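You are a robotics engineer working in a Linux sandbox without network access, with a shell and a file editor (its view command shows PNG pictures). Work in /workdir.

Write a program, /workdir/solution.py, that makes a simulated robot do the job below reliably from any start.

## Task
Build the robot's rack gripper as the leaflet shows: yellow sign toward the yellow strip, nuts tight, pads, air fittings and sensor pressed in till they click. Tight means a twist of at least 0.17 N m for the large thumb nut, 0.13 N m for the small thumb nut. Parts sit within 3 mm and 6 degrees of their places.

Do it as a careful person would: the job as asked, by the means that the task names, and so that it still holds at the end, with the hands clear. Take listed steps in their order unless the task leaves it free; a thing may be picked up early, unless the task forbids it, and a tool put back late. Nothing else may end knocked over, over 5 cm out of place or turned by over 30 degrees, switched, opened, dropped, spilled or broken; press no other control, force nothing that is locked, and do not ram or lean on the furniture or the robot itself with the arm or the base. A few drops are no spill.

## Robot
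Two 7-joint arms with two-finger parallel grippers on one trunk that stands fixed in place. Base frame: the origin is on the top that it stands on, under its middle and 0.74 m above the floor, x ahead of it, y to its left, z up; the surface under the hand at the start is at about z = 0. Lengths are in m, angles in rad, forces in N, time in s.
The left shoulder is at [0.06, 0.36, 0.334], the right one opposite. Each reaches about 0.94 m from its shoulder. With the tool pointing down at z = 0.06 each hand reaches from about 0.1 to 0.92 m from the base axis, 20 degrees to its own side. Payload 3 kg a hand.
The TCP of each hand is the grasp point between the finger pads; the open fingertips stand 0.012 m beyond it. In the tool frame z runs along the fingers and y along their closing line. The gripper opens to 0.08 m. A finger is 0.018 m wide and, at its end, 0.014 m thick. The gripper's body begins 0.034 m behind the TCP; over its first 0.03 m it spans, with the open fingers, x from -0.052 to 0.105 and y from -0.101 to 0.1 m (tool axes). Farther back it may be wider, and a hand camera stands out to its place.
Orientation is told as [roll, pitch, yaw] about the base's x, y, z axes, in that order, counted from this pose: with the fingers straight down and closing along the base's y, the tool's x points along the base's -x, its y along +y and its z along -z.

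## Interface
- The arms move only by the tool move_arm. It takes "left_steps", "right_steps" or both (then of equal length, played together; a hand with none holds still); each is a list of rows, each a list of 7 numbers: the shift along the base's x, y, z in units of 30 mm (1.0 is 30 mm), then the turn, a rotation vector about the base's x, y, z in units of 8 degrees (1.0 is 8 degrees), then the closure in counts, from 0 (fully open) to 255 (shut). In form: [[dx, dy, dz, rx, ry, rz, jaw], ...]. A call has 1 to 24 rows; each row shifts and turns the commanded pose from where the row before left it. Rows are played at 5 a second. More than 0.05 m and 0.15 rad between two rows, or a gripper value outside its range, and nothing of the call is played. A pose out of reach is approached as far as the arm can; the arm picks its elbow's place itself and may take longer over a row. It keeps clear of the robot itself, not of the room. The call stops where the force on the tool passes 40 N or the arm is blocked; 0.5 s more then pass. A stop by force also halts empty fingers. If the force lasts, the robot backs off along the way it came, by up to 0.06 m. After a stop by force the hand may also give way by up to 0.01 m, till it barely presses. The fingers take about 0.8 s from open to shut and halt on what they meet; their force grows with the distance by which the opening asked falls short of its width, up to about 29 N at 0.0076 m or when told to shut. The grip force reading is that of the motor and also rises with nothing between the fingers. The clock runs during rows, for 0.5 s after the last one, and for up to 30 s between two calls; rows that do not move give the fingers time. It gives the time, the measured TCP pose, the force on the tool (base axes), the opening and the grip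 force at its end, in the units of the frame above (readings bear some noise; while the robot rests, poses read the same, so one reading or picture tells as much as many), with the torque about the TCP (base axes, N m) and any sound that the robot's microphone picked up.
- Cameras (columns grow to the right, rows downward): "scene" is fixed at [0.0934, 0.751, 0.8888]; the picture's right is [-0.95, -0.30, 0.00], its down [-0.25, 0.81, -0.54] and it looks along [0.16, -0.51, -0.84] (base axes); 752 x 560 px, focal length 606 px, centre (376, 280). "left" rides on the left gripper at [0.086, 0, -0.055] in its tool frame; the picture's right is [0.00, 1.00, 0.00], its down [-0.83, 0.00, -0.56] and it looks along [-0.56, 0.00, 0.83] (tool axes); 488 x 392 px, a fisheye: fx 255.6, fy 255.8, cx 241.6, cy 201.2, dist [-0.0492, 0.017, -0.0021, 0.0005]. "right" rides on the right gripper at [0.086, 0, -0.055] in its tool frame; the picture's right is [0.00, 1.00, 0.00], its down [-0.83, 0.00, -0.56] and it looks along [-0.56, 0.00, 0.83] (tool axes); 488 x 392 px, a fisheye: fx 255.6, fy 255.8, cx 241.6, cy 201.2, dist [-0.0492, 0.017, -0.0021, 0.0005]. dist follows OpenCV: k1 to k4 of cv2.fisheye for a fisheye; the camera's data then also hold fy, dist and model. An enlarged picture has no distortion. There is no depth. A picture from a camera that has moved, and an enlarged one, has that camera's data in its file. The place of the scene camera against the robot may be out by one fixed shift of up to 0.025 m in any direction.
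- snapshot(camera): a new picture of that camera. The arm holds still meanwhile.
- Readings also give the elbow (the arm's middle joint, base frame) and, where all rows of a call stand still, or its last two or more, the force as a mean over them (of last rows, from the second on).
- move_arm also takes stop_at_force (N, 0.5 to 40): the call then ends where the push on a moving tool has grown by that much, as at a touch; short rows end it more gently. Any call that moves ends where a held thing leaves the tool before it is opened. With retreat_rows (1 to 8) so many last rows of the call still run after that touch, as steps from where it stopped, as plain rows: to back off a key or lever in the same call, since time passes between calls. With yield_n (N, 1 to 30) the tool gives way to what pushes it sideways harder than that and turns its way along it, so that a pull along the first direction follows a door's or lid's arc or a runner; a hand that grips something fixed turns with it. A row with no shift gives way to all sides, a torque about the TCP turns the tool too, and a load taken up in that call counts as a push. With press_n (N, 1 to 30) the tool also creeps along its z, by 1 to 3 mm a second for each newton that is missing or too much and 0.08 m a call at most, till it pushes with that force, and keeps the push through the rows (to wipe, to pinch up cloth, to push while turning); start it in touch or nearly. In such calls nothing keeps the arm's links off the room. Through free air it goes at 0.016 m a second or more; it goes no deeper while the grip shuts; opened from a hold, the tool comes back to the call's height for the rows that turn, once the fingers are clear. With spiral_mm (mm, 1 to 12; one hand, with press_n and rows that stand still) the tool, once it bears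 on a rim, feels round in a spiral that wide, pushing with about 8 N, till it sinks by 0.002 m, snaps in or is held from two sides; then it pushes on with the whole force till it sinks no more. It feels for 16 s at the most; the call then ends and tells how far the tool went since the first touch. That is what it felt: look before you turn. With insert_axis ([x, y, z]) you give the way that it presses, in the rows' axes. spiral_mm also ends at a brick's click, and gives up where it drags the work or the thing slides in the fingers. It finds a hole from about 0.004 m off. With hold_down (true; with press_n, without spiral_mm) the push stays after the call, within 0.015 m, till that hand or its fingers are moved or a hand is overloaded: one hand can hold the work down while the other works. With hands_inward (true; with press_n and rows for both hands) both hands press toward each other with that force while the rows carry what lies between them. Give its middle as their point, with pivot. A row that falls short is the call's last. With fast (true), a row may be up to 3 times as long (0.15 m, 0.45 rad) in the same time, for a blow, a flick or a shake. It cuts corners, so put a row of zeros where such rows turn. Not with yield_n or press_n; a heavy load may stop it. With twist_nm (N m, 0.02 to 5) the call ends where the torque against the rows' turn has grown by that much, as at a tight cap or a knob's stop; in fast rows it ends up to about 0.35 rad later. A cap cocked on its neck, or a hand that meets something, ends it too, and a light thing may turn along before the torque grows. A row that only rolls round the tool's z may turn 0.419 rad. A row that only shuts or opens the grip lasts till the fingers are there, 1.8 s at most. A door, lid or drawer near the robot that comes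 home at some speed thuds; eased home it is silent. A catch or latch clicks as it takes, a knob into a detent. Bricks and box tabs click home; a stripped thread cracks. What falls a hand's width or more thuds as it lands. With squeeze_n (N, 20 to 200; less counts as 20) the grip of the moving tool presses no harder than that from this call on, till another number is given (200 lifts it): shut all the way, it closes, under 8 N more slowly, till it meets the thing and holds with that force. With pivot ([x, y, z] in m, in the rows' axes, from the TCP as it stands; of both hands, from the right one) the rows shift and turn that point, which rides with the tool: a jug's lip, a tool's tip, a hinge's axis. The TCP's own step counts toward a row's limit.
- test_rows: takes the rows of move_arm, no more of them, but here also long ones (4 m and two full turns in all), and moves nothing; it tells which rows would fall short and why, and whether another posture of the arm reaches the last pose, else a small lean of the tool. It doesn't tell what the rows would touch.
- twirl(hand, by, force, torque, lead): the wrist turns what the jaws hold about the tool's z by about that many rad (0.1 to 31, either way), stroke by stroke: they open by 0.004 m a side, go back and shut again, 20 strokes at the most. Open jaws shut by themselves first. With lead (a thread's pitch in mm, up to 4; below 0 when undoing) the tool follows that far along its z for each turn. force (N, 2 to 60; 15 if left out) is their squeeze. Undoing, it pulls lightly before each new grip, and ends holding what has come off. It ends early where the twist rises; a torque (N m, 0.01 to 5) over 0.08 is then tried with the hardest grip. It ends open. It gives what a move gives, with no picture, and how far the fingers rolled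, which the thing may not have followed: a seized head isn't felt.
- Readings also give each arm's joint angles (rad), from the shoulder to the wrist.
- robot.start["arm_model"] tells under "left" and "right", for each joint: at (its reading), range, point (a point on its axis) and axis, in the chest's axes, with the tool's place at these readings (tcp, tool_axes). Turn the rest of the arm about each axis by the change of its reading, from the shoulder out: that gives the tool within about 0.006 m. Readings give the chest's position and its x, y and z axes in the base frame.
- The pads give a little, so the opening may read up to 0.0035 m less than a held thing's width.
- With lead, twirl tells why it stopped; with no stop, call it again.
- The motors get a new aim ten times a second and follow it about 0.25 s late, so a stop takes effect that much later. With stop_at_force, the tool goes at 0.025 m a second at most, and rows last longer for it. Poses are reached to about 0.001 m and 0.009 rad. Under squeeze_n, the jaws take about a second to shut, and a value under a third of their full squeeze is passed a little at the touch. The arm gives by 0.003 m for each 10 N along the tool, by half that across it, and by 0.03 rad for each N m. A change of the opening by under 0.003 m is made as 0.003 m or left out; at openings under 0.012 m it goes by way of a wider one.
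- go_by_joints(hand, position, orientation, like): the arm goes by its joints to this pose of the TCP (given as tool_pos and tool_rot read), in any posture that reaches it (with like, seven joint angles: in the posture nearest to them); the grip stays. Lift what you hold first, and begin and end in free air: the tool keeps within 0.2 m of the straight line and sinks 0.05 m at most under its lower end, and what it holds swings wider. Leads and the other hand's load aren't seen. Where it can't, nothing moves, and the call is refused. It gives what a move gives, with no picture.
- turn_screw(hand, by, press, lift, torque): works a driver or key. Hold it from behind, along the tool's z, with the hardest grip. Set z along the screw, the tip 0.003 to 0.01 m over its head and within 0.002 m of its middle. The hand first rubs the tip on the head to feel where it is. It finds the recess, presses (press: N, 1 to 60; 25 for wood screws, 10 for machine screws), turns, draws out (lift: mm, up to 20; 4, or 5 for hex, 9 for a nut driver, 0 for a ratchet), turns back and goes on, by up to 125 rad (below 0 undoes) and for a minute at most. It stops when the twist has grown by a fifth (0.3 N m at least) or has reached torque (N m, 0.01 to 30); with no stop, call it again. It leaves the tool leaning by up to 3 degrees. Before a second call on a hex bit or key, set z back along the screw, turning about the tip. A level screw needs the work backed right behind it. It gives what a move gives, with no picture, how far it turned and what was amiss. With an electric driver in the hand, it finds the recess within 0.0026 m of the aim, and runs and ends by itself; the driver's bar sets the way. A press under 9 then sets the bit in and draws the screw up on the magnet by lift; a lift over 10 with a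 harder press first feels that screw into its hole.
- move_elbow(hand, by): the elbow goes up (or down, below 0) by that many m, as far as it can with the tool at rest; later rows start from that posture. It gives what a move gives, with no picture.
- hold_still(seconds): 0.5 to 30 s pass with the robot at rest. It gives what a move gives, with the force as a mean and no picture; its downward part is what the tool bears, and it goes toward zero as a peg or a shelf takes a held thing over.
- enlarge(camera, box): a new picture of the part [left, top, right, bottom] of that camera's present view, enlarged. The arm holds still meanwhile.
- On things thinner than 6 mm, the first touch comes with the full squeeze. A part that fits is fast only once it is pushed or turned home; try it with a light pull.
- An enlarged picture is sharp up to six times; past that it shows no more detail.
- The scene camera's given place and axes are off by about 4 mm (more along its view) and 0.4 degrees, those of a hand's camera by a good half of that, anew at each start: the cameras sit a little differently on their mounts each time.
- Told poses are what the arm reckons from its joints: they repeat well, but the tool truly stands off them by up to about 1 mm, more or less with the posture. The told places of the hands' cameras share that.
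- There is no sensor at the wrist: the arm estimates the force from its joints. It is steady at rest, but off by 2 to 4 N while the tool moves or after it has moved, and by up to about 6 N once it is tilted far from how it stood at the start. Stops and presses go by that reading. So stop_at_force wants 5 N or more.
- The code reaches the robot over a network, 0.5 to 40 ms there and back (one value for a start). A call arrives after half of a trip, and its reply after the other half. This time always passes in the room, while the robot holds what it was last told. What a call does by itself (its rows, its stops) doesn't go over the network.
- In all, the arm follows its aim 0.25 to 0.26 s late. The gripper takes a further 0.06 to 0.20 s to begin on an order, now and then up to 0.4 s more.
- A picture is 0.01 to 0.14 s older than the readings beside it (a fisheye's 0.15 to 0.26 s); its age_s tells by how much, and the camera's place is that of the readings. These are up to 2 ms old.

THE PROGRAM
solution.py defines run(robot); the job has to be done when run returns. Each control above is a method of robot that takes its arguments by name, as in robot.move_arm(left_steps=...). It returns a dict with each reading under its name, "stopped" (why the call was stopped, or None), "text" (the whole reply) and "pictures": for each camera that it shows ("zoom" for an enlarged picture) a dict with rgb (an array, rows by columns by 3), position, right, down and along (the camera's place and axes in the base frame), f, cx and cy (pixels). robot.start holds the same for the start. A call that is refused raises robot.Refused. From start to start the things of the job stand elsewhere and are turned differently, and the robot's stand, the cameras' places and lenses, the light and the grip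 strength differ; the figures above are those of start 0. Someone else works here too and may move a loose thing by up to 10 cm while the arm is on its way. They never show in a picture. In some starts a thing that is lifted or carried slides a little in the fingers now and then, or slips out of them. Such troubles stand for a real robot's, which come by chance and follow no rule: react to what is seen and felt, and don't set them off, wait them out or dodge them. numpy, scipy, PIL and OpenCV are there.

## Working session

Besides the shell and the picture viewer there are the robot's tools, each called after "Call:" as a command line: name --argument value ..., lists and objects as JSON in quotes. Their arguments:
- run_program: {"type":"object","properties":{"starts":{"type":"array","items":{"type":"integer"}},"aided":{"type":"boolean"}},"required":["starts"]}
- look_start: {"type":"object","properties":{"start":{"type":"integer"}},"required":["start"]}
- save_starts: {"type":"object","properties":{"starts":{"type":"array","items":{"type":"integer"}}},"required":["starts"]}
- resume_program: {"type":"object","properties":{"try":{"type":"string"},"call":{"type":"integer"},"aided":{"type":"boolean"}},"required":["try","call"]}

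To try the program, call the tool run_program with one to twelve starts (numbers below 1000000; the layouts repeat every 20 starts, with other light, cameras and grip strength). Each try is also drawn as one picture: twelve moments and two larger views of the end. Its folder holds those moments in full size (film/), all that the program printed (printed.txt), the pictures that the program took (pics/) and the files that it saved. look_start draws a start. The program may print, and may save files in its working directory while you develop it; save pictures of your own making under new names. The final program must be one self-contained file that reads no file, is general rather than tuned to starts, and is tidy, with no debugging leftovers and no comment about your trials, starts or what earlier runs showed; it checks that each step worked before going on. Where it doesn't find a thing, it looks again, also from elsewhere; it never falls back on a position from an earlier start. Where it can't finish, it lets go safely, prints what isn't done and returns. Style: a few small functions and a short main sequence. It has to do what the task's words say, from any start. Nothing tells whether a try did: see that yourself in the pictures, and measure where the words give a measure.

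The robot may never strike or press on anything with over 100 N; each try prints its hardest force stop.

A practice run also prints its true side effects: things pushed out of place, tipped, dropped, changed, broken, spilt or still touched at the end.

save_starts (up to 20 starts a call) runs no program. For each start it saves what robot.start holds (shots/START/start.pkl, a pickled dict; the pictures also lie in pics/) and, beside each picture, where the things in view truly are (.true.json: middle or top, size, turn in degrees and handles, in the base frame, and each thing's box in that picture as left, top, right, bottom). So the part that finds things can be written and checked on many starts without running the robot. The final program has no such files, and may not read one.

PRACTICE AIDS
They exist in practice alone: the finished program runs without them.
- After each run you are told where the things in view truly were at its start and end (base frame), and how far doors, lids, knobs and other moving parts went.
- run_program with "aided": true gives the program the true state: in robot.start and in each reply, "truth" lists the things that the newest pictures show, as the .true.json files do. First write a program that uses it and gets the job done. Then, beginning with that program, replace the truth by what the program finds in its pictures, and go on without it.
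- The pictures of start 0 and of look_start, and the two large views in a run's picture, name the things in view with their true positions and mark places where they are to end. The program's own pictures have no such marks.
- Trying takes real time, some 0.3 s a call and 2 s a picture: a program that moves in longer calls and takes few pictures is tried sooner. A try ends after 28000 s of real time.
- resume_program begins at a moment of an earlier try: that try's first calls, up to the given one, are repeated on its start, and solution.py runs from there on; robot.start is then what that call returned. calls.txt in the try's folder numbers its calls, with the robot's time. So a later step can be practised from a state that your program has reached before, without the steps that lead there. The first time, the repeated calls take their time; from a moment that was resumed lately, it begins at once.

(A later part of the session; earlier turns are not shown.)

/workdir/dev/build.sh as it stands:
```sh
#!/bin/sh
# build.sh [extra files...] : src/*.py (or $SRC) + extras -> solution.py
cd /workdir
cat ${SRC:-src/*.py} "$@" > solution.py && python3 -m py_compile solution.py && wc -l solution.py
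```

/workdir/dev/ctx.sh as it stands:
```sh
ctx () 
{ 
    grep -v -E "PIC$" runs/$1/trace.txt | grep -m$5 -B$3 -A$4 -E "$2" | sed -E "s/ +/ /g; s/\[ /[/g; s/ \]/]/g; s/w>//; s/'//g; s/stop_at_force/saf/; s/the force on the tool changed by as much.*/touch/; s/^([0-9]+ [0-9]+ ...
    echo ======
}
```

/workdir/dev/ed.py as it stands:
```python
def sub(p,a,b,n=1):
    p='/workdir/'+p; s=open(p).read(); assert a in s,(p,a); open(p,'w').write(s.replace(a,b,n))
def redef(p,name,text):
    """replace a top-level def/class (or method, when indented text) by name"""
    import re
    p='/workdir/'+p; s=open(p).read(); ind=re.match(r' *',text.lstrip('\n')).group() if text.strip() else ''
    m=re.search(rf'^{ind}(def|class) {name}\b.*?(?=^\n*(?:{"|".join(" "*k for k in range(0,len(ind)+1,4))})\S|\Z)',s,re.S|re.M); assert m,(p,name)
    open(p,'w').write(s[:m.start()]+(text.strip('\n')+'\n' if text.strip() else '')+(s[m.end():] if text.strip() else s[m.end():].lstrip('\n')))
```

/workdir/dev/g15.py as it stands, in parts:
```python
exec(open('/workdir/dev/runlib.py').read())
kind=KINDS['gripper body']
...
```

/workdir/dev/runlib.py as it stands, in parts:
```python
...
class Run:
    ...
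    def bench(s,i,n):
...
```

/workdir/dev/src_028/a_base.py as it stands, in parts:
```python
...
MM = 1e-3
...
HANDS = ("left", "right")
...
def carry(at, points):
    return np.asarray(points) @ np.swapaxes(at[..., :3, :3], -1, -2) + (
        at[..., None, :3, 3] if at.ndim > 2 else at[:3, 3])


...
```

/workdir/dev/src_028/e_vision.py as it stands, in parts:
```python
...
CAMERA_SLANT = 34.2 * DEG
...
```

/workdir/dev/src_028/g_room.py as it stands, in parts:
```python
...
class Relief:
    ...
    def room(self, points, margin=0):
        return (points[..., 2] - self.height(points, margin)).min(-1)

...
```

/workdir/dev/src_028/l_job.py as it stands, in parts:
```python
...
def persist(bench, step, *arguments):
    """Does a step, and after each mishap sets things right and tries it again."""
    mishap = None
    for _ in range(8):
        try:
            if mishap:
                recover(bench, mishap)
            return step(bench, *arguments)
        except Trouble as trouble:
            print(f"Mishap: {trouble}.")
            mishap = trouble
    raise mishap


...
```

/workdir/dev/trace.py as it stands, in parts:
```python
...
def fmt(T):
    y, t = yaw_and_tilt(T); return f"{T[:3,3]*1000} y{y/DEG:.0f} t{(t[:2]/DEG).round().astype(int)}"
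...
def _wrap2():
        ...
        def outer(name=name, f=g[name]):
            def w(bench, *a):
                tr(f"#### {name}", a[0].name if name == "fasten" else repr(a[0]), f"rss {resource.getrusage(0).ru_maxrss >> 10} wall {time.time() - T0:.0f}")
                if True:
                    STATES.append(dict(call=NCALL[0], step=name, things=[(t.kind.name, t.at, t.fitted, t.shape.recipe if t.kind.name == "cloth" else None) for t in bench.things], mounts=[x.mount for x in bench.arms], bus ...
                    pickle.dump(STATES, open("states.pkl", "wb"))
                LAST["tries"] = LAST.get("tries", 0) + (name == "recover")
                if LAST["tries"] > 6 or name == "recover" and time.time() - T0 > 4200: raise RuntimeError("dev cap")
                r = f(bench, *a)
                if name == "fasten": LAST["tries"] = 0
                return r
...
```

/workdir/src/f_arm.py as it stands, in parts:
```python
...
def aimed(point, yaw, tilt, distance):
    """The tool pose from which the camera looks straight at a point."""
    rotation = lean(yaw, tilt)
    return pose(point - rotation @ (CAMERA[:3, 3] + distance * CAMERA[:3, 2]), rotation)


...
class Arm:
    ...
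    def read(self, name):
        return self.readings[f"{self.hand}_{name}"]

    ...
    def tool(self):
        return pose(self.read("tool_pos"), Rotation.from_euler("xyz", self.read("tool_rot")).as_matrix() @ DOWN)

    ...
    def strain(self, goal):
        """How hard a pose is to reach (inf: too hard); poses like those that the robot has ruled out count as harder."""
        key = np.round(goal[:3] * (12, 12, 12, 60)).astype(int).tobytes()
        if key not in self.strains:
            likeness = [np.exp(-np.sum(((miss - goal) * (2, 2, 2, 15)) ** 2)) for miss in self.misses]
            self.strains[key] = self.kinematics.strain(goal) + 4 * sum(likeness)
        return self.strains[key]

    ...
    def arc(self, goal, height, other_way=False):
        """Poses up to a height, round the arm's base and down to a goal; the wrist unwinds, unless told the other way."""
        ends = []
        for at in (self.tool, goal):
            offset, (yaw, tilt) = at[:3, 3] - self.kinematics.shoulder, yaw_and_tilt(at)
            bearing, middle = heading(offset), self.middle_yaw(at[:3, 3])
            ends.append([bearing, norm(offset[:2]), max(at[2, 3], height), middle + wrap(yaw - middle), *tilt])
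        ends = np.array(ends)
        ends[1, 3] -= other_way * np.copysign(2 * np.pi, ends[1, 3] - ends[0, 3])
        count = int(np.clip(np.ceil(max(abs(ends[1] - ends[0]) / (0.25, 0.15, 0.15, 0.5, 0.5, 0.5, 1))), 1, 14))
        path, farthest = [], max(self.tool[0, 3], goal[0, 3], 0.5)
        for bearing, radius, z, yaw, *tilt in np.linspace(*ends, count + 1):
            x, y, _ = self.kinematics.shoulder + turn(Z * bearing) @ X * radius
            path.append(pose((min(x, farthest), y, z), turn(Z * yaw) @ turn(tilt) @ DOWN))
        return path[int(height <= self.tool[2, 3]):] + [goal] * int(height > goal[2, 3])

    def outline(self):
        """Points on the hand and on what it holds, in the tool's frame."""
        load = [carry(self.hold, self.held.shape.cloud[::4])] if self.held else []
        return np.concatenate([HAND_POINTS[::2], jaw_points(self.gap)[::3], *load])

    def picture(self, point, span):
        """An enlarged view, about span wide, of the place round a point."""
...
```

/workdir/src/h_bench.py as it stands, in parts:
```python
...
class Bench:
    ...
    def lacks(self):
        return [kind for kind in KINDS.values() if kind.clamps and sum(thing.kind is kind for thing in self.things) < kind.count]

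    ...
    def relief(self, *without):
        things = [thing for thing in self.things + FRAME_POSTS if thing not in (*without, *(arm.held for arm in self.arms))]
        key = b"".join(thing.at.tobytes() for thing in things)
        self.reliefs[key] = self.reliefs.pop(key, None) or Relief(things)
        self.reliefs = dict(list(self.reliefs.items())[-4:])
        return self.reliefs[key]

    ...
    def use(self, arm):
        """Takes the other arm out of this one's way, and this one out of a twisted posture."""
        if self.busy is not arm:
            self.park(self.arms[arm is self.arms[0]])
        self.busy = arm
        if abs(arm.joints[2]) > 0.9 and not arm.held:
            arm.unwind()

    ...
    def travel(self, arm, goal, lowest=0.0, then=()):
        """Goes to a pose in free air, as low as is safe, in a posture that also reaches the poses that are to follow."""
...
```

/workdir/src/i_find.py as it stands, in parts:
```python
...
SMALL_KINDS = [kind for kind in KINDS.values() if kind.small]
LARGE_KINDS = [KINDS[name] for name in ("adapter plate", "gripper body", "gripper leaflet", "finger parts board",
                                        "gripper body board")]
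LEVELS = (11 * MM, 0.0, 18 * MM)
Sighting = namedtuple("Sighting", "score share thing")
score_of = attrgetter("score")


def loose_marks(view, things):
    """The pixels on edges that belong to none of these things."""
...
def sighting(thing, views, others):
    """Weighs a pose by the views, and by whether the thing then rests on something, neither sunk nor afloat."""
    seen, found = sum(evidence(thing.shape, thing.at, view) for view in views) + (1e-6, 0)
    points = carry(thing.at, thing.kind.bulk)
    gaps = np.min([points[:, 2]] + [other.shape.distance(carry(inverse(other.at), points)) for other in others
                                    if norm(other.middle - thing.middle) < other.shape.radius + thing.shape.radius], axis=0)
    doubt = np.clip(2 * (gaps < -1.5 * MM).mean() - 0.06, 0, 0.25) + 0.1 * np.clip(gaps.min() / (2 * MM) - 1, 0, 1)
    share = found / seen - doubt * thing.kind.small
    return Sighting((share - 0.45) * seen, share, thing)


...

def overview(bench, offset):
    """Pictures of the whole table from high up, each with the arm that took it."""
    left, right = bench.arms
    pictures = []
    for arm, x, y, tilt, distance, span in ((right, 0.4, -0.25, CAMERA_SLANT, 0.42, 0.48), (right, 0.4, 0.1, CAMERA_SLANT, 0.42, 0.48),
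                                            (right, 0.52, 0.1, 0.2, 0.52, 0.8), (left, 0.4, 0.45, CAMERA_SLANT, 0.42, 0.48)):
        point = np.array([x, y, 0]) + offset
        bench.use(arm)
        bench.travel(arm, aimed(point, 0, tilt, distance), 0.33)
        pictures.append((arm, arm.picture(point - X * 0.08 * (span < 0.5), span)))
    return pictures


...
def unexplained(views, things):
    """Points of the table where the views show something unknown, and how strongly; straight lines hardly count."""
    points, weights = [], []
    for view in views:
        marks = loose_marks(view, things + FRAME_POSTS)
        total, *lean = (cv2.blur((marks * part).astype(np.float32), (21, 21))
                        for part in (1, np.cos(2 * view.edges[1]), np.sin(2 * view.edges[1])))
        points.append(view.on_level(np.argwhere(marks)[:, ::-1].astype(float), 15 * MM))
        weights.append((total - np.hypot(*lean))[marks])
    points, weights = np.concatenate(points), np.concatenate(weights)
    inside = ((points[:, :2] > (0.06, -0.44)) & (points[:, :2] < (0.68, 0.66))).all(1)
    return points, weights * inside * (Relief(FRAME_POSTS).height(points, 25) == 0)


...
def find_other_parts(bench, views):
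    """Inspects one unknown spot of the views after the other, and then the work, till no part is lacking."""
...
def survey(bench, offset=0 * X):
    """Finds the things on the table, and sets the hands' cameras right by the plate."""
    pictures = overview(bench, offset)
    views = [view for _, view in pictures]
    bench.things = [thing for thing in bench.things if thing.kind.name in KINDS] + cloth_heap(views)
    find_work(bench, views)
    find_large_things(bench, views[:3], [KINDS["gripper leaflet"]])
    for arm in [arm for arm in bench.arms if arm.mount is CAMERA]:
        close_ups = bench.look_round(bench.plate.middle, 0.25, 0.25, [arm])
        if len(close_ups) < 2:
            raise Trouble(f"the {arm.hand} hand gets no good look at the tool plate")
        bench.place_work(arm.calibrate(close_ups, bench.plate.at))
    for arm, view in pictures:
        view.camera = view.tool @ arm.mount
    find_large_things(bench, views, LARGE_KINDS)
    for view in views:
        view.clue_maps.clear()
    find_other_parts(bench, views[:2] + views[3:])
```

```bash
cd /workdir && . dev/ctx.sh; ctx 030_start15 "^#### recover.*sit in" 4 0 4 190; ctx 030_start0 "^#### recover.*where" 7 0 1 190; grep -E "^(####|== (next_move|recognise|survey))" runs/030_start14/trace.txt | sed -E "s/ +/ /g; s/\[ /[/g; s/rss [0-9]+//" | cut -c1-170 | sed -n '/fasten small/,$p' | grep -v "recognise cpu [0-9.]* $" | head -30
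```

```text
228 459s travel>follomove l 4 [252.5 51.4 86.6] y124 t[1 -39] F [0.8 0. -2.2] Tz -0.18 gap 11.7 q[-0.1 0.7 1.1 2.3 -0.5 1.3 -2.7] 
 check_work v48 work d [0.6 0.5 -0.3] [0. 0. -0.2] z 0.0 0.72 true[-1.1 -0.3 0.5] tilt0
230 461s line_up>move l 8 {saf: 15} [252.7 52.2 70.6] y124 t[1 -39] F [-0.4 0.6 -1.1] Tz 0.13 gap 11.7 
 check_hold v49 red air fitting d [0.6 -0.2 1.3] [-0.4 -0.8 0.] z 44.9 0.31 0.21 0.33 0.4 0.28 0.34 0.25 true[-0.8 0.1 -6.4] tilt3
#### recover Trouble("the red air fitting doesnt sit in the hand as it should") rss 545 wall 657
--
 check_hold v87 gripper body d [0.2 0.4 -0.1] [0.1 0.1 0.1] z 60.7 0.76 0.75 0.74 0.27 0.76 0.75 0.33 true[-0.5 0.3 -0.2] tilt1
 check_work v87 work d [-0. -0.1 0.] [0. 0. -0.] z -0.1 0.82 true[-0.2 -0.2 0.6] tilt0
469 900s line_up>move r 5 {saf: 15} [301.5 95.5 84.9] y78 t[0 -1] F [-0.1 -0.3 -4.4] Tz -0.12 gap 43.7 
 check_hold v88 gripper body d [-0.1 0.7 -0.9] [-1.7 0.2 0.2] z 53.2 0.34 0.34 0.22 0.28 0.39 0.39 0.34 true[0.4 -0.5 -5.7] tilt1
#### recover Trouble("the gripper body doesnt sit in the hand as it should") rss 714 wall 1277
--
1003 1595s travel>follomove r 3 [314. 150.2 142.9] y-11 t[0 -1] F [4.6 -3.3 -0.8] Tz 0.03 gap 4.6 q[1.2 0.3 -0.1 2.1 0. 0.7 1.3] 
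 check_work v119 work d [-0.9 0.2 0.4] [0. 0. -0.1] z -0.6 0.74 true[0.1 -0.3 1.1] tilt0
1005 1597s line_up>move r 5 {saf: 15} [311.1 151.1 136.7] y-12 t[0 0] F [3.9 -2.4 3.4] Tz -0.02 gap 4.6 
 check_hold v120 gripper finger d [-0.2 0.1 -2.2] [-1.3 -2.9 0.8] z 98.6 0.44 0.34 0.34 0.33 0.4 0.41 0.38 true[7.6 -3.5 -14.1] tilt20
#### recover Trouble("the gripper finger doesnt sit in the hand as it should") rss 714 wall 2221
--
1165 1897s grip>stay l 1 [214.9 -189.1 15.1] y-172 t[0 -11] F [-1.1 0. -0.2] Tz 0.0 gap 18.2 
1166 1898s take>move l 4 [214.6 -189.3 19.6] y-172 t[0 -11] F [-1.3 -0.2 -1.1] Tz -0.16 gap 18.2 
1167 1900s lift>move l 6 [215.2 -189.4 44.5] y-172 t[0 -11] F [-2.1 -0.3 -0.9] Tz -0.28 gap 17.7 
 check_hold v150 small thumb nut d [0.4 0.1 0.1] [0.6 -1.8 0.] z 29.9 0.33 0.29 0.27 0.29 0.37 0.36 0.36 true[-0.6 0.4 -6.9] tilt1
#### recover Trouble("the small thumb nut doesnt sit in the hand as it should") rss 714 wall 2668
======
404 801s unwind>move l 9 [384.6 194.9 360.] y-173 t[0 0] F [-1.1 0.7 -1.] Tz 0.04 gap 60.9 
405 806s use>unwind l go_by_joints {position: [0.4976845809151085, 0.2551250765880303, 0.4139], orientation: [0, 0, -0.23544692949035162], like: [0.23544692949035162, 0.07435, 0.08116, 2.006
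== next_move cpu 4.8 large thumb nut left cost 0.59 w24/34 pick [213.3 5. 16.8] y156 t[0 -10] place [375.3 255.3 55.] y126 t[0 -10]
408 807s grip>stay l 1 [497.7 254.8 413.5] y-13 t[0 0] F [-1.2 0.7 -2.3] Tz -0.09 gap 35.0 
410 812s travel>follomove l 24 [264. 21.1 154.9] y-176 t[0 -8] F [-0.3 4.2 -1.6] Tz 0.05 gap 35.0 q[0.9 -0.1 0.1 2.7 0.2 0.6 -2.3] 
411 815s travel>follomove l 9 [213.4 5.5 48.4] y156 t[1 -10] F [-1.3 3.9 -2.6] Tz 0.03 gap 35.0 q[1. 0.3 0.2 2.7 0.2 0.4 -2.6] 
 check_place v88 large thumb nut d [0. 0. 0.] [0. 0. 0.] z 0.6 0.01 true[6.6 -45.6 -0.6] tilt0
#### recover Missing("the large thumb nut isnt where it should be") rss 539 wall 1108
======
#### fasten small thumb nut  wall 2066
== next_move cpu 1.3 small thumb nut left cost 0.19 w19/35 pick [264.7 -257.2 25.5] y176 t[0 -11] place [319. 37.2 94.8] y116 t[0 -10]
#### fasten small thumb nut  wall 2545
== next_move cpu 6.5 small thumb nut left cost 3.49 w19/25 pick [162.5 -273.8 19.4] y-179 t[9 -26] place [502.1 261.2 20.3] y30 t[0 -25]
#### recover Trouble('the left arm finds no way to its goal')  wall 2570
#### fasten small thumb nut  wall 2574
== next_move cpu 78.4 small thumb nut left cost 8.08 w18/24 pick [172.6 -272.1 20.4] y20 t[0 46] place [487. 355.3 21.2] y-36 t[0 46]
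#### recover Trouble('the left arm finds no way to its goal')  wall 2748
#### fasten small thumb nut  wall 2751
== next_move cpu 14.1 small thumb nut right cost 9.06 w18/24 pick [172.6 -272.1 20.4] y20 t[0 46] place [348.4 -360.6 21.2] y-6 t[0 46]
== recognise cpu 2.2 small thumb nut [339.1 -358.6 9.5] tilt88 true[-0.1 -1.4 -0.5] tilt90
== next_move cpu 1.7 small thumb nut left cost 2.13 w16/32 pick [339.3 -359. 15. ] y-96 t[-2 4] place [480. 360. 15.] y90 t[0 0]
#### recover Missing('the small thumb nut slipped out of the hand')  wall 2897
== recognise cpu 3.3 finger pad [355.7 -270.3 18.1] tilt88 true[0.3 -0.7 -0.1] tilt90
== survey cpu 93.7 lacks ['small thumb nut']
#### fasten small thumb nut  wall 3226
#### recover Missing("the small thumb nut isn't where it should be")  wall 3226
== recognise cpu 4.1 finger pad [355.7 -270.2 17.7] tilt90 true[0.3 -0.8 0.3] tilt90
== survey cpu 88.1 lacks ['small thumb nut']
#### fasten small thumb nut  wall 3632
#### recover Missing("the small thumb nut isn't where it should be")  wall 3632
== recognise cpu 1.7 small thumb nut [574.8 158. 9.4] tilt91 true[0.2 -1. -0.4] tilt90
== survey cpu 35.7 lacks []
#### fasten small thumb nut  wall 3751
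== next_move cpu 3.2 small thumb nut left cost 4.04 w19/29 pick [573.3 160.6 20.6] y84 t[-9 44] place [560. 322.7 20.9] y90 t[0 45]
== next_move cpu 1.0 small thumb nut left cost 1.58 w19/35 pick [560. 315.6 17.5] y-90 t[0 40] place [485.9 360. 16.6] y180 t[0 -30]
== next_move cpu 0.3 small thumb nut left cost 0.03 w19/35 pick [482.8 359.9 14.5] y-165 t[0 5] place [319.9 75.8 94.6] y-50 t[0 5]
#### fasten finger pad  wall 4210
== next_move cpu 0.4 finger pad left cost 0.82 w27/43 pick [425.1 -300.7 15.3] y-7 t[0 -21] place [314.3 0.4 116.2] y-94 t[0 30]
#### fasten finger pad  wall 4276
```

```bash
cd /workdir && cat > /tmp/e.py <<'E'
exec(open('/workdir/dev/ed.py').read())
f='src/i_find.py'
sub(f,"- 0.06, 0, 0.25)","- 0.06, 0, 0.4)")
sub(f,"""LEVELS = (11 * MM, 0.0, 18 * MM)
""","""LEVELS = (11 * MM, 0.0, 18 * MM)
# Overviews: the hand, the point that its camera aims at, the tool's tilt, the distance, and the width of the picture.
NEAR_VIEWS = [("right", (0.4, y, 0), CAMERA_SLANT, 0.42, 0.48) for y in (-0.25, 0.1)] + [
    ("right", (0.52, 0.1, 0), 0.2, 0.52, 0.8), ("left", (0.4, 0.45, 0), CAMERA_SLANT, 0.42, 0.48)]
FAR_VIEWS = [(hand, (0.64, y, 0), 0.15, 0.45, 0.48) for hand, y in (("left", 0.45), ("left", 0.1), ("right", -0.25))]
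""")
redef(f,'overview','''
def overview(bench, plan, offset):
    """Pictures of the table from high up, each with the arm that took it."""
    pictures = []
    for hand, point, tilt, distance, span in plan:
        arm = bench.arms[HANDS.index(hand)]
        bench.use(arm)
        bench.travel(arm, aimed(point + offset, 0, tilt, distance), 0.33)
        pictures.append((arm, arm.picture(point + offset - X * 0.08 * (span < 0.5), span)))
    return pictures
''')
sub(f,"pictures = overview(bench, offset)","pictures = overview(bench, NEAR_VIEWS, offset)")
sub(f,"""    find_other_parts(bench, views[:2] + views[3:])
""","""    find_other_parts(bench, views[:2] + views[3:])
    if bench.lacks():
        find_other_parts(bench, [view for _, view in overview(bench, FAR_VIEWS, offset * Y)])
""")
sub(f,"(0.68, 0.66)","(0.72, 0.66)")
sub('src/f_arm.py',"self.tool[0, 3], goal[0, 3], 0.5)","self.tool[0, 3], goal[0, 3], 0.4 if self.held else 0.5)")
sub('src/l_job.py',"""    mishap = None
    for _ in range(8):""","""    mishap = None
    for _ in range(12):""")
sub('dev/trace.py','LAST["tries"] > 6','LAST["tries"] > 8')
E
python /tmp/e.py; cat > dev/far.py <<'E'
exec(open('/workdir/dev/runlib.py').read())
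for name,n in (('030_start8',8),('030_start14',14),('030_start15',15)):
    r=Run(name); b=r.bench(len(r.S)-1,n); print([ (t.kind.name,t.at[:2,3]) for t in b.things if t.kind.name in('wall','gripper leaflet')])
    for hand,p,t,d,s in FAR_VIEWS:
        a=b.arms[HANDS.index(hand)]; g=aimed(p+0*X,0,t,d); print(fmt(g),round(a.strain(g),2),round(b.relief().room(carry(g,a.outline()),7),3))
E
OPENBLAS_NUM_THREADS=1 python dev/far.py; grep -E "^[0-9]+ " runs/030_start14/trace.txt | grep -c look_round;  grep "== recognise" runs/030_start8/trace.txt | wc -l
```

```text
[('gripper leaflet', array([0.58, 0.1 ])), ('wall', array([0.72, 0.  ]))]
[522. 450. 339.] y0 t[0 9] 0.0 0.326
[522. 100. 339.] y0 t[0 9] 0.1 0.195
[ 522. -250.  339.] y0 t[0 9] 0.0 0.326
[('gripper leaflet', array([ 0.61, -0.07])), ('wall', array([0.72, 0.  ]))]
[522. 450. 339.] y0 t[0 9] 0.0 0.268
[522. 100. 339.] y0 t[0 9] 0.1 0.256
[ 522. -250.  339.] y0 t[0 9] 0.0 0.246
[('gripper leaflet', array([0.66, 0.06])), ('wall', array([0.79, 0.  ]))]
[522. 450. 339.] y0 t[0 9] 0.0 0.313
[522. 100. 339.] y0 t[0 9] 0.1 0.326
[ 522. -250.  339.] y0 t[0 9] 0.0 0.326
278
68
```

```bash
cd /workdir && dev/build.sh dev/trace.py && wc -l solution.py src/*.py && python -c "import ast;ast.parse(open('solution.py').read())" && ls runs | tail -12 && df -h /workdir | tail -1
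```

```text
2004 solution.py
  2004 solution.py
   104 src/a_base.py
   131 src/b_shape.py
   161 src/c_parts.py
    85 src/d_kin.py
   221 src/e_vision.py
   205 src/f_arm.py
    67 src/g_room.py
   124 src/h_bench.py
   223 src/i_find.py
   181 src/j_plan.py
   177 src/k_skills.py
   220 src/l_job.py
  3903 total
028_start15
028_start16
028_start17
028_start18
028_start19
029_start14
030_start0
030_start11
030_start14
030_start15
030_start8
tmp
/dev/vda        252G  4.5G   77G   6% /
```

Call:
run_program --starts '[16,17,18,19,4]' --aided true

```text
start 16: the program ran to its end; ended at 2262 s after 1396 calls; force stops 1, the hardest at 40 N; side effects: none; picture: runs/031_start16/film.png
truly, at the start (base frame, m): tool plate middle [0.323, 0.209, 0.026], turned -94.0 degrees; adapter plate middle [0.42, 0.435, 0.022], turned -93.0 degrees; gripper body middle [0.262, 0.499, 0.041], turned 144.0 degrees; gripper finger middle [0.355, 0.035, 0.035], turned -90.0 degrees; gripper finger middle [0.42, 0.073, 0.035], turned 178.0 degrees; large thumb nut middle [0.256, 0.027, 0.02], turned 154.0 degrees; small thumb nut middle [0.294, -0.207, 0.009], turned 142.0 degrees; finger pad middle [0.33, -0.125, 0.018], turned -90.0 degrees; large thumb nut middle [0.188, 0.092, 0.009], turned -171.0 degrees; small thumb nut middle [0.242, -0.08, 0.019], turned 65.0 degrees; finger pad middle [0.396, -0.067, 0.018], turned -26.0 degrees; green air fitting middle [0.405, 0.004, 0.018], turned -166.0 degrees; red air fitting middle [0.486, -0.03, 0.007], turned -20.0 degrees; rack sensor middle [0.444, -0.1, 0.043], turned -90.0 degrees; gripper leaflet middle [0.673, 0.197, 0.133], turned -89.0 degrees; gripper body board middle [0.351, 0.438, 0.009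], turned -93.0 degrees
truly, at the end (base frame, m): tool plate middle [0.322, 0.207, 0.026], turned -94.0 degrees; adapter plate middle [0.325, 0.207, 0.028], turned 86.0 degrees; gripper body middle [0.325, 0.208, 0.061], turned -94.0 degrees; gripper finger middle [0.36, 0.205, 0.095], turned -94.0 degrees; gripper finger middle [0.29, 0.21, 0.095], turned 86.0 degrees; large thumb nut middle [0.328, 0.265, 0.047], turned -139.0 degrees; small thumb nut middle [0.345, 0.207, 0.088], turned 95.0 degrees; finger pad middle [0.27, 0.212, 0.113], turned -94.0 degrees; large thumb nut middle [0.321, 0.149, 0.047], turned 71.0 degrees; small thumb nut middle [0.305, 0.209, 0.088], turned -174.0 degrees; finger pad middle [0.38, 0.204, 0.113], turned 86.0 degrees; green air fitting middle [0.375, 0.25, 0.043], turned -29.0 degrees; red air fitting middle [0.369, 0.158, 0.043], turned 123.0 degrees; rack sensor middle [0.275, 0.164, 0.053], turned -109.0 degrees
Mishap: the green air fitting slipped out of the hand.
The rack gripper is built.

start 17: the program ran to its end; ended at 2829 s after 1768 calls; force stops 0; side effects: none; picture: runs/031_start17/film.png
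truly, at the start (base frame, m): tool plate middle [0.35, 0.209, 0.026], turned -89.0 degrees; adapter plate middle [0.42, 0.436, 0.022], turned -91.0 degrees; gripper body middle [0.255, 0.43, 0.041], turned 71.0 degrees; gripper finger middle [0.368, 0.103, 0.032], turned 14.0 degrees; gripper finger middle [0.385, -0.022, 0.035], turned 74.0 degrees; large thumb nut middle [0.287, 0.094, 0.011], turned 172.0 degrees; small thumb nut middle [0.252, -0.152, 0.008], turned -29.0 degrees; finger pad middle [0.344, -0.067, 0.021], turned -3.0 degrees; large thumb nut middle [0.214, 0.027, 0.011], turned 69.0 degrees; small thumb nut middle [0.302, -0.067, 0.019], turned 86.0 degrees; finger pad middle [0.359, -0.161, 0.01], turned -22.0 degrees; green air fitting middle [0.418, -0.211, 0.007], turned -90.0 degrees; red air fitting middle [0.504, 0.023, 0.007], turned 175.0 degrees; rack sensor middle [0.434, -0.099, 0.043], turned -93.0 degrees; gripper leaflet middle [0.648, 0.251, 0.133], turned -96.0 degrees; gripper body board middle [0.35, 0.437, 0.009], turned -91.0 degrees
truly, at the end (base frame, m): tool plate middle [0.349, 0.208, 0.026], turned -90.0 degrees; adapter plate middle [0.351, 0.208, 0.028], turned -90.0 degrees; gripper body middle [0.352, 0.208, 0.061], turned -90.0 degrees; gripper finger middle [0.387, 0.207, 0.095], turned -91.0 degrees; gripper finger middle [0.316, 0.207, 0.095], turned 90.0 degrees; large thumb nut middle [0.352, 0.266, 0.047], turned -31.0 degrees; small thumb nut middle [0.372, 0.208, 0.088], turned -155.0 degrees; finger pad middle [0.296, 0.207, 0.113], turned -90.0 degrees; large thumb nut middle [0.351, 0.15, 0.047], turned -41.0 degrees; small thumb nut middle [0.332, 0.208, 0.088], turned -165.0 degrees; finger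 pad middle [0.407, 0.207, 0.113], turned 89.0 degrees; green air fitting middle [0.399, 0.253, 0.043], turned -86.0 degrees; red air fitting middle [0.398, 0.161, 0.043], turned -65.0 degrees; rack sensor middle [0.304, 0.162, 0.053], turned -10.0 degrees
Mishap: the green air fitting slipped out of the hand.
Mishap: the gripper finger slipped out of the hand.
Mishap: the gripper finger doesn't sit in the hand as it should.
Mishap: the gripper finger isn't where it should be.
The rack gripper is built.

start 18: the program ran to its end; ended at 2897 s after 1812 calls; force stops 2, the hardest at 41 N; side effects: none; picture: runs/031_start18/film.png
truly, at the start (base frame, m): tool plate middle [0.286, 0.154, 0.026], turned -86.0 degrees; adapter plate middle [0.377, 0.38, 0.022], turned -86.0 degrees; gripper body middle [0.209, 0.395, 0.041], turned -129.0 degrees; gripper finger middle [0.34, 0.011, 0.035], turned 60.0 degrees; gripper finger middle [0.301, -0.251, 0.01], turned -129.0 degrees; large thumb nut middle [0.155, 0.076, 0.009], turned -15.0 degrees; small thumb nut middle [0.229, -0.222, 0.008], turned 21.0 degrees; finger pad middle [0.302, -0.069, 0.018], turned -94.0 degrees; large thumb nut middle [0.152, 0.027, 0.009], turned -145.0 degrees; small thumb nut middle [0.257, -0.164, 0.019], turned 130.0 degrees; finger pad middle [0.413, -0.21, 0.013], turned -39.0 degrees; green air fitting middle [0.346, -0.103, 0.018], turned 0.0 degrees; red air fitting middle [0.368, -0.182, 0.018], turned 74.0 degrees; rack sensor middle [0.394, -0.15, 0.043], turned -90.0 degrees; gripper leaflet middle [0.604, 0.183, 0.133], turned -83.0 degrees; finger parts board middle [0.302, -0.09, 0.012], turned -90.0 degrees
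truly, at the end (base frame, m): tool plate middle [0.284, 0.152, 0.026], turned -87.0 degrees; adapter plate middle [0.287, 0.152, 0.028], turned -87.0 degrees; gripper body middle [0.287, 0.151, 0.061], turned -87.0 degrees; gripper finger middle [0.253, 0.149, 0.095], turned 93.0 degrees; gripper finger middle [0.322, 0.152, 0.095], turned -88.0 degrees; large thumb nut middle [0.29, 0.094, 0.047], turned 37.0 degrees; small thumb nut middle [0.307, 0.152, 0.088], turned -146.0 degrees; finger pad middle [0.233, 0.148, 0.113], turned 93.0 degrees; large thumb nut middle [0.284, 0.21, 0.047], turned -113.0 degrees; small thumb nut middle [0.267, 0.15, 0.088], turned 64.0 degrees; finger pad middle [0.342, 0.153, 0.113], turned 92.0 degrees; green air fitting middle [0.332, 0.2, 0.043], turned -10.0 degrees; red air fitting middle [0.337, 0.108, 0.043], turned 5.0 degrees; rack sensor middle [0.243, 0.103, 0.053], turned -176.0 degrees; teal scrub top middle [0.434, 0.729, 0.041], its own corners (two of the hem, then the upper outer ends) [[0.32, 0.735, 0.002], [0.451, 0.754, 0.001], [0.334, 0.628, 0.006], [0.363, 0.798, 0.001]], the middle of its top edge [0.567, 0.702, 0.003], 13% lying open
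Mishap: the gripper body doesn't sit in the hand as it should.
Mishap: the gripper body doesn't sit in the hand as it should.
Mishap: the gripper finger isn't where it should be.
Mishap: the right arm was stopped on its way.
Mishap: the finger pad isn't where it should be.
The rack gripper is built.

start 19: the program ran to its end; ended at 2157 s after 1426 calls; force stops 0; side effects: none; picture: runs/031_start19/film.png
truly, at the start (base frame, m): tool plate middle [0.363, 0.103, 0.026], turned -96.0 degrees; adapter plate middle [0.415, 0.36, 0.022], turned -83.0 degrees; gripper body middle [0.24, 0.33, 0.041], turned -119.0 degrees; gripper finger middle [0.39, -0.04, 0.035], turned -109.0 degrees; gripper finger middle [0.333, -0.177, 0.035], turned 39.0 degrees; large thumb nut middle [0.207, 0.054, 0.009], turned 17.0 degrees; small thumb nut middle [0.188, -0.208, 0.008], turned -110.0 degrees; finger pad middle [0.383, -0.23, 0.018], turned -149.0 degrees; large thumb nut middle [0.299, -0.087, 0.02], turned 92.0 degrees; small thumb nut middle [0.211, -0.186, 0.009], turned 92.0 degrees; finger pad middle [0.4, -0.174, 0.018], turned -178.0 degrees; green air fitting middle [0.391, -0.079, 0.018], turned -13.0 degrees; red air fitting middle [0.455, -0.019, 0.007], turned 83.0 degrees; rack sensor middle [0.444, -0.2, 0.043], turned -90.0 degrees; gripper leaflet middle [0.633, 0.153, 0.133], turned -86.0 degrees; finger parts board middle [0.352, -0.14, 0.012], turned -90.0 degrees
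truly, at the end (base frame, m): tool plate middle [0.362, 0.103, 0.026], turned -98.0 degrees; adapter plate middle [0.365, 0.101, 0.028], turned 82.0 degrees; gripper body middle [0.364, 0.101, 0.061], turned -98.0 degrees; gripper finger middle [0.329, 0.107, 0.095], turned 82.0 degrees; gripper finger middle [0.398, 0.097, 0.095], turned -98.0 degrees; large thumb nut middle [0.372, 0.16, 0.047], turned 168.0 degrees; small thumb nut middle [0.344, 0.104, 0.088], turned 122.0 degrees; finger pad middle [0.309, 0.109, 0.113], turned -98.0 degrees; large thumb nut middle [0.357, 0.045, 0.047], turned -168.0 degrees; small thumb nut middle [0.384, 0.099, 0.088], turned -75.0 degrees; finger pad middle [0.418, 0.094, 0.113], turned -98.0 degrees; green air fitting middle [0.417, 0.142, 0.043], turned -75.0 degrees; red air fitting middle [0.405, 0.05, 0.043], turned -20.0 degrees; rack sensor middle [0.312, 0.063, 0.053], turned 34.0 degrees; teal scrub top middle [0.484, 0.679, 0.041], its own corners (two of the hem, then the upper outer ends) [[0.37, 0.685, 0.002], [0.501, 0.704, 0.001], [0.384, 0.578, 0.006], [0.413, 0.748, 0.001]], the middle of its top edge [0.617, 0.652, 0.003], 13% lying open
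The rack gripper is built.

start 4: the program ran to its end; ended at 2227 s after 1469 calls; force stops 0; side effects: none; picture: runs/031_start4/film.png
truly, at the start (base frame, m): tool plate middle [0.33, 0.191, 0.026], turned 90.0 degrees; adapter plate middle [0.418, 0.465, 0.022], turned -96.0 degrees; gripper body middle [0.267, 0.535, 0.041], turned 107.0 degrees; gripper finger middle [0.395, -0.106, 0.035], turned 94.0 degrees; gripper finger middle [0.366, 0.055, 0.035], turned -93.0 degrees; large thumb nut middle [0.299, -0.003, 0.02], turned 93.0 degrees; small thumb nut middle [0.213, -0.093, 0.008], turned 22.0 degrees; finger pad middle [0.373, -0.026, 0.018], turned 17.0 degrees; large thumb nut middle [0.199, 0.159, 0.009], turned 36.0 degrees; small thumb nut middle [0.249, -0.192, 0.008], turned -22.0 degrees; finger pad middle [0.455, 0.086, 0.01], turned -170.0 degrees; green air fitting middle [0.402, -0.217, 0.007], turned 80.0 degrees; red air fitting middle [0.421, -0.002, 0.018], turned 105.0 degrees; rack sensor middle [0.444, -0.1, 0.043], turned -90.0 degrees; gripper leaflet middle [0.63, 0.122, 0.133], turned -80.0 degrees; finger parts board middle [0.352, -0.04, 0.012], turned -90.0 degrees
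truly, at the end (base frame, m): tool plate middle [0.329, 0.19, 0.026], turned 89.0 degrees; adapter plate middle [0.326, 0.191, 0.028], turned 88.0 degrees; gripper body middle [0.326, 0.19, 0.061], turned 88.0 degrees; gripper finger middle [0.291, 0.191, 0.095], turned 90.0 degrees; gripper finger middle [0.361, 0.189, 0.095], turned -92.0 degrees; large thumb nut middle [0.324, 0.132, 0.047], turned -164.0 degrees; small thumb nut middle [0.346, 0.19, 0.088], turned -176.0 degrees; finger pad middle [0.381, 0.188, 0.113], turned -92.0 degrees; large thumb nut middle [0.327, 0.248, 0.047], turned 61.0 degrees; small thumb nut middle [0.306, 0.191, 0.088], turned 114.0 degrees; finger pad middle [0.271, 0.191, 0.113], turned -91.0 degrees; green air fitting middle [0.278, 0.146, 0.043], turned -129.0 degrees; red air fitting middle [0.28, 0.238, 0.043], turned 53.0 degrees; rack sensor middle [0.374, 0.235, 0.053], turned -66.0 degrees
The rack gripper is built.
```

```bash
cd /workdir && grep -nE "^(####|== (next_move|recognise|survey))" runs/031_start18/trace.txt | cut -c1-170 | head -120
```

```text
43:== recognise cpu 10.8 small thumb nut [ 228.4 -222.4    7.4] tilt1 true[0.6 0.4 0.6] tilt0 | small thumb nut [ 256.7 -164.    18.5] tilt1 true[ 0.3 -0.   0.5] tilt0
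53:== recognise cpu 10.9 large thumb nut [154.7  75.9   8.6] tilt1 true[0.3 0.1 0.4] tilt0 | large thumb nut [151.6  26.9   8.6] tilt1 true[0.4 0.1 0.4] tilt0
63:== recognise cpu 16.9 finger pad [301.9 -69.1  17.2] tilt91 true[0.1 0.1 0.8] tilt90 | green air fitting [ 345.9 -103.5   17.6] tilt91 true[0.1 0.5 0.4] tilt91
75:== recognise cpu 7.7 gripper finger [ 301.  -250.6    9.6] tilt90 true[-0.  -0.4  0.4] tilt90
84:== recognise cpu 9.9 gripper finger [339.7  10.4  34. ] tilt0 true[0.3 0.6 1. ] tilt0
94:== recognise cpu 16.3 finger pad [ 412.7 -210.4   12.9] tilt109 true[0.3 0.4 0.1] tilt109
104:== recognise cpu 18.8 red air fitting [ 367.7 -181.8   17.5] tilt90 true[ 0.3 -0.2  0.5] tilt91 | rack sensor [ 393.9 -150.2   42.2] tilt0 true[0.1 0.2 0.8] tilt0
105:== survey cpu 137.7 lacks []
106:#### fasten red air fitting rss 559 wall 515
109:== next_move cpu 3.9 red air fitting right cost 3.23 w13/23 pick [ 366.6 -184.8   25.3] y73 t[-1 -5] place [ 538.4 -237.2   14.7] y-60 t[ 0 -5]
129:== next_move cpu 1.1 red air fitting right cost 1.74 w13/29 pick [ 544.3 -247.5   15.7] y-60 t[ 0 45] place [347.4 110.   51.1] y169 t[  0 -45]
163:#### fasten green air fitting rss 559 wall 653
164:== next_move cpu 2.3 green air fitting right cost 2.67 w13/29 pick [ 351.5 -102.6   27.5] y-1 t[-5  1] place [ 425.5 -360.    16.9] y-0 t[0 0]
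184:== next_move cpu 1.1 green air fitting right cost 1.78 w13/29 pick [ 428.7 -360.    15.7] y-0 t[ 0 45] place [339.1 198.   51.2] y139 t[  0 -45]
221:#### fasten rack sensor rss 559 wall 758
222:== next_move cpu 0.5 rack sensor right cost 0.02 w13/29 pick [ 394.  -150.2   64.2] y59 t[0 0] place [245.3 104.4  74.5] y-26 t[0 0]
251:#### fasten adapter plate rss 559 wall 809
252:== next_move cpu 0.7 adapter plate right cost 1.34 w50/66 pick [377.2 379.   32.4] y95 t[ 0 -5] place [288.9 153.   37.4] y94 t[ 0 -5]
284:#### fasten gripper body rss 559 wall 866
285:== next_move cpu 3.7 gripper body right cost 2.13 w44/60 pick [225.1 381.7  40.7] y141 t[  0 -30] place [309.2 155.2  60.5] y-176 t[  0 -30]
298:#### recover Trouble("the gripper body doesn't sit in the hand as it should") rss 702 wall 906
321:== recognise cpu 15.7 gripper body [207.6 396.4  41. ] tilt0 true[0.4 0.6 0. ] tilt0
322:#### fasten gripper body rss 702 wall 997
332:== next_move cpu 9.6 gripper body left cost 3.20 w44/60 pick [236.7 372.   38.3] y140 t[  0 -35] place [ 547.1 -161.    26.9] y-30 t[  0 -35]
347:#### recover Trouble("the gripper body doesn't sit in the hand as it should") rss 702 wall 1081
370:== recognise cpu 11.2 
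382:== survey cpu 43.7 lacks []
383:#### fasten gripper body rss 702 wall 1242
385:== next_move cpu 4.8 gripper body right cost 1.96 w44/60 pick [277.3 338.5  43.6] y139 t[  0 -15] place [309.1 155.7  64.6] y-176 t[  0 -15]
419:#### fasten large thumb nut rss 702 wall 1343
420:== next_move cpu 0.6 large thumb nut right cost 0.01 w24/40 pick [151.6  26.8  15.1] y33 t[0 0] place [284.7 212.3  53.3] y124 t[0 0]
656:#### fasten large thumb nut rss 702 wall 1725
657:== next_move cpu 4.1 large thumb nut right cost 0.16 w24/40 pick [154.8  75.9  18.6] y10 t[0 1] place [292.4  96.   57. ] y110 t[0 0]
1076:#### fasten gripper finger rss 702 wall 2295
1077:== next_move cpu 0.2 gripper finger right cost 0.03 w6/22 pick [322.2  20.3  46.8] y60 t[ 0 -5] place [231.3 147.9 108.3] y93 t[ 0 -5]
1110:#### fasten gripper finger rss 702 wall 2347
1113:== next_move cpu 4.3 gripper finger left cost 1.94 w8/24 pick [ 319.9 -237.7   13.1] y156 t[0 0] place [520.6 -17.1  13.5] y-150 t[0 0]
1136:== next_move cpu 1.1 gripper finger right cost 1.80 w6/22 pick [508.8 -60.6  17.6] y-60 t[ 0 50] place [541.1  23.4  35.8] y120 t[  0 -40]
1142:#### recover Missing("the gripper finger isn't where it should be") rss 702 wall 2431
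1154:== recognise cpu 4.9 gripper finger [528.4 -34.2   9.8] tilt90 true[0.6 0.2 0.2] tilt90
1155:#### fasten gripper finger rss 702 wall 2454
1156:== next_move cpu 0.5 gripper finger right cost 1.56 w6/22 pick [523.4 -57.5  15.9] y-45 t[ 0 30] place [537.9 -51.1  39.8] y120 t[  0 -40]
1160:#### recover Blocked('the right arm was stopped on its way') rss 702 wall 2467
1175:== survey cpu 52.5 lacks []
1176:#### fasten gripper finger rss 702 wall 2546
1178:== next_move cpu 3.7 gripper finger right cost 2.12 w8/24 pick [523.2 -11.9  13.3] y45 t[0 0] place [ 529.1 -199.9   13.5] y60 t[0 0]
1198:== next_move cpu 0.2 gripper finger right cost 1.52 w6/22 pick [ 541.7 -244.1   15.7] y-30 t[ 0 35] place [ 540.8 -200.    40.2] y-180 t[  0 -35]
1221:== next_move cpu 0.1 gripper finger right cost 0.00 w6/22 pick [ 548.6 -200.    36.5] y-180 t[0 0] place [341.1 154.4 108.6] y93 t[0 0]
1252:#### fasten small thumb nut rss 702 wall 2719
1253:== next_move cpu 8.1 small thumb nut right cost 0.61 w19/35 pick [ 257.7 -162.5   26.7] y-119 t[ -1 -19] place [267.4 151.5  96.2] y-132 t[  0 -20]
1531:#### fasten small thumb nut rss 702 wall 3131
1534:== next_move cpu 1.9 small thumb nut left cost 0.73 w19/35 pick [ 228.8 -220.4   17.1] y80 t[ 0 16] place [307.9 151.1  97.4] y-27 t[ 0 15]
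1742:#### fasten finger pad rss 702 wall 3523
1745:== next_move cpu 5.0 finger pad left cost 2.37 w27/43 pick [297.3 -68.8  27.3] y176 t[ 0 41] place [ 535.9 -133.    19.1] y-60 t[  0 -30]
1769:== next_move cpu 0.3 finger pad right cost 0.20 w12/28 pick [ 538.1 -136.7   14.5] y-150 t[0 0] place [232.9 147.9 116.5] y93 t[0 0]
1775:#### recover Missing("the finger pad isn't where it should be") rss 702 wall 3607
1790:== recognise cpu 2.2 
1814:== recognise cpu 6.0 
1824:== recognise cpu 2.4 
1834:== recognise cpu 0.1 
1845:== recognise cpu 5.6 
1858:== recognise cpu 0.1 
1869:== recognise cpu 3.1 
1881:== recognise cpu 0.2 
1903:== recognise cpu 2.9 finger pad [ 605.5 -105.4    9.4] tilt1 true[0.5 0.4 0.6] tilt0
1904:== survey cpu 111.7 lacks []
1905:#### fasten finger pad rss 702 wall 4031
1908:== next_move cpu 0.1 finger pad right cost 0.06 w27/43 pick [ 605.5 -105.3   13.9] y-56 t[ 0 -1] place [232.7 148.1 116.6] y3 t[0 0]
1939:#### fasten finger pad rss 702 wall 4097
1940:== next_move cpu 0.9 finger pad right cost 3.33 w27/37 pick [ 414.2 -212.9   22.1] y-129 t[-16   0] place [ 521.2 -142.1   15.6] y120 t[  0 -20]
1961:== next_move cpu 0.6 finger pad right cost 2.01 w27/43 pick [ 517.8 -136.2   16.5] y120 t[ 0 40] place [ 524.1 -147.    19.1] y120 t[  0 -30]
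1980:== next_move cpu 0.0 finger pad right cost 0.00 w12/28 pick [ 521.9 -143.3   14.5] y-150 t[0 0] place [341.6 152.8 116.3] y92 t[0 0]
```

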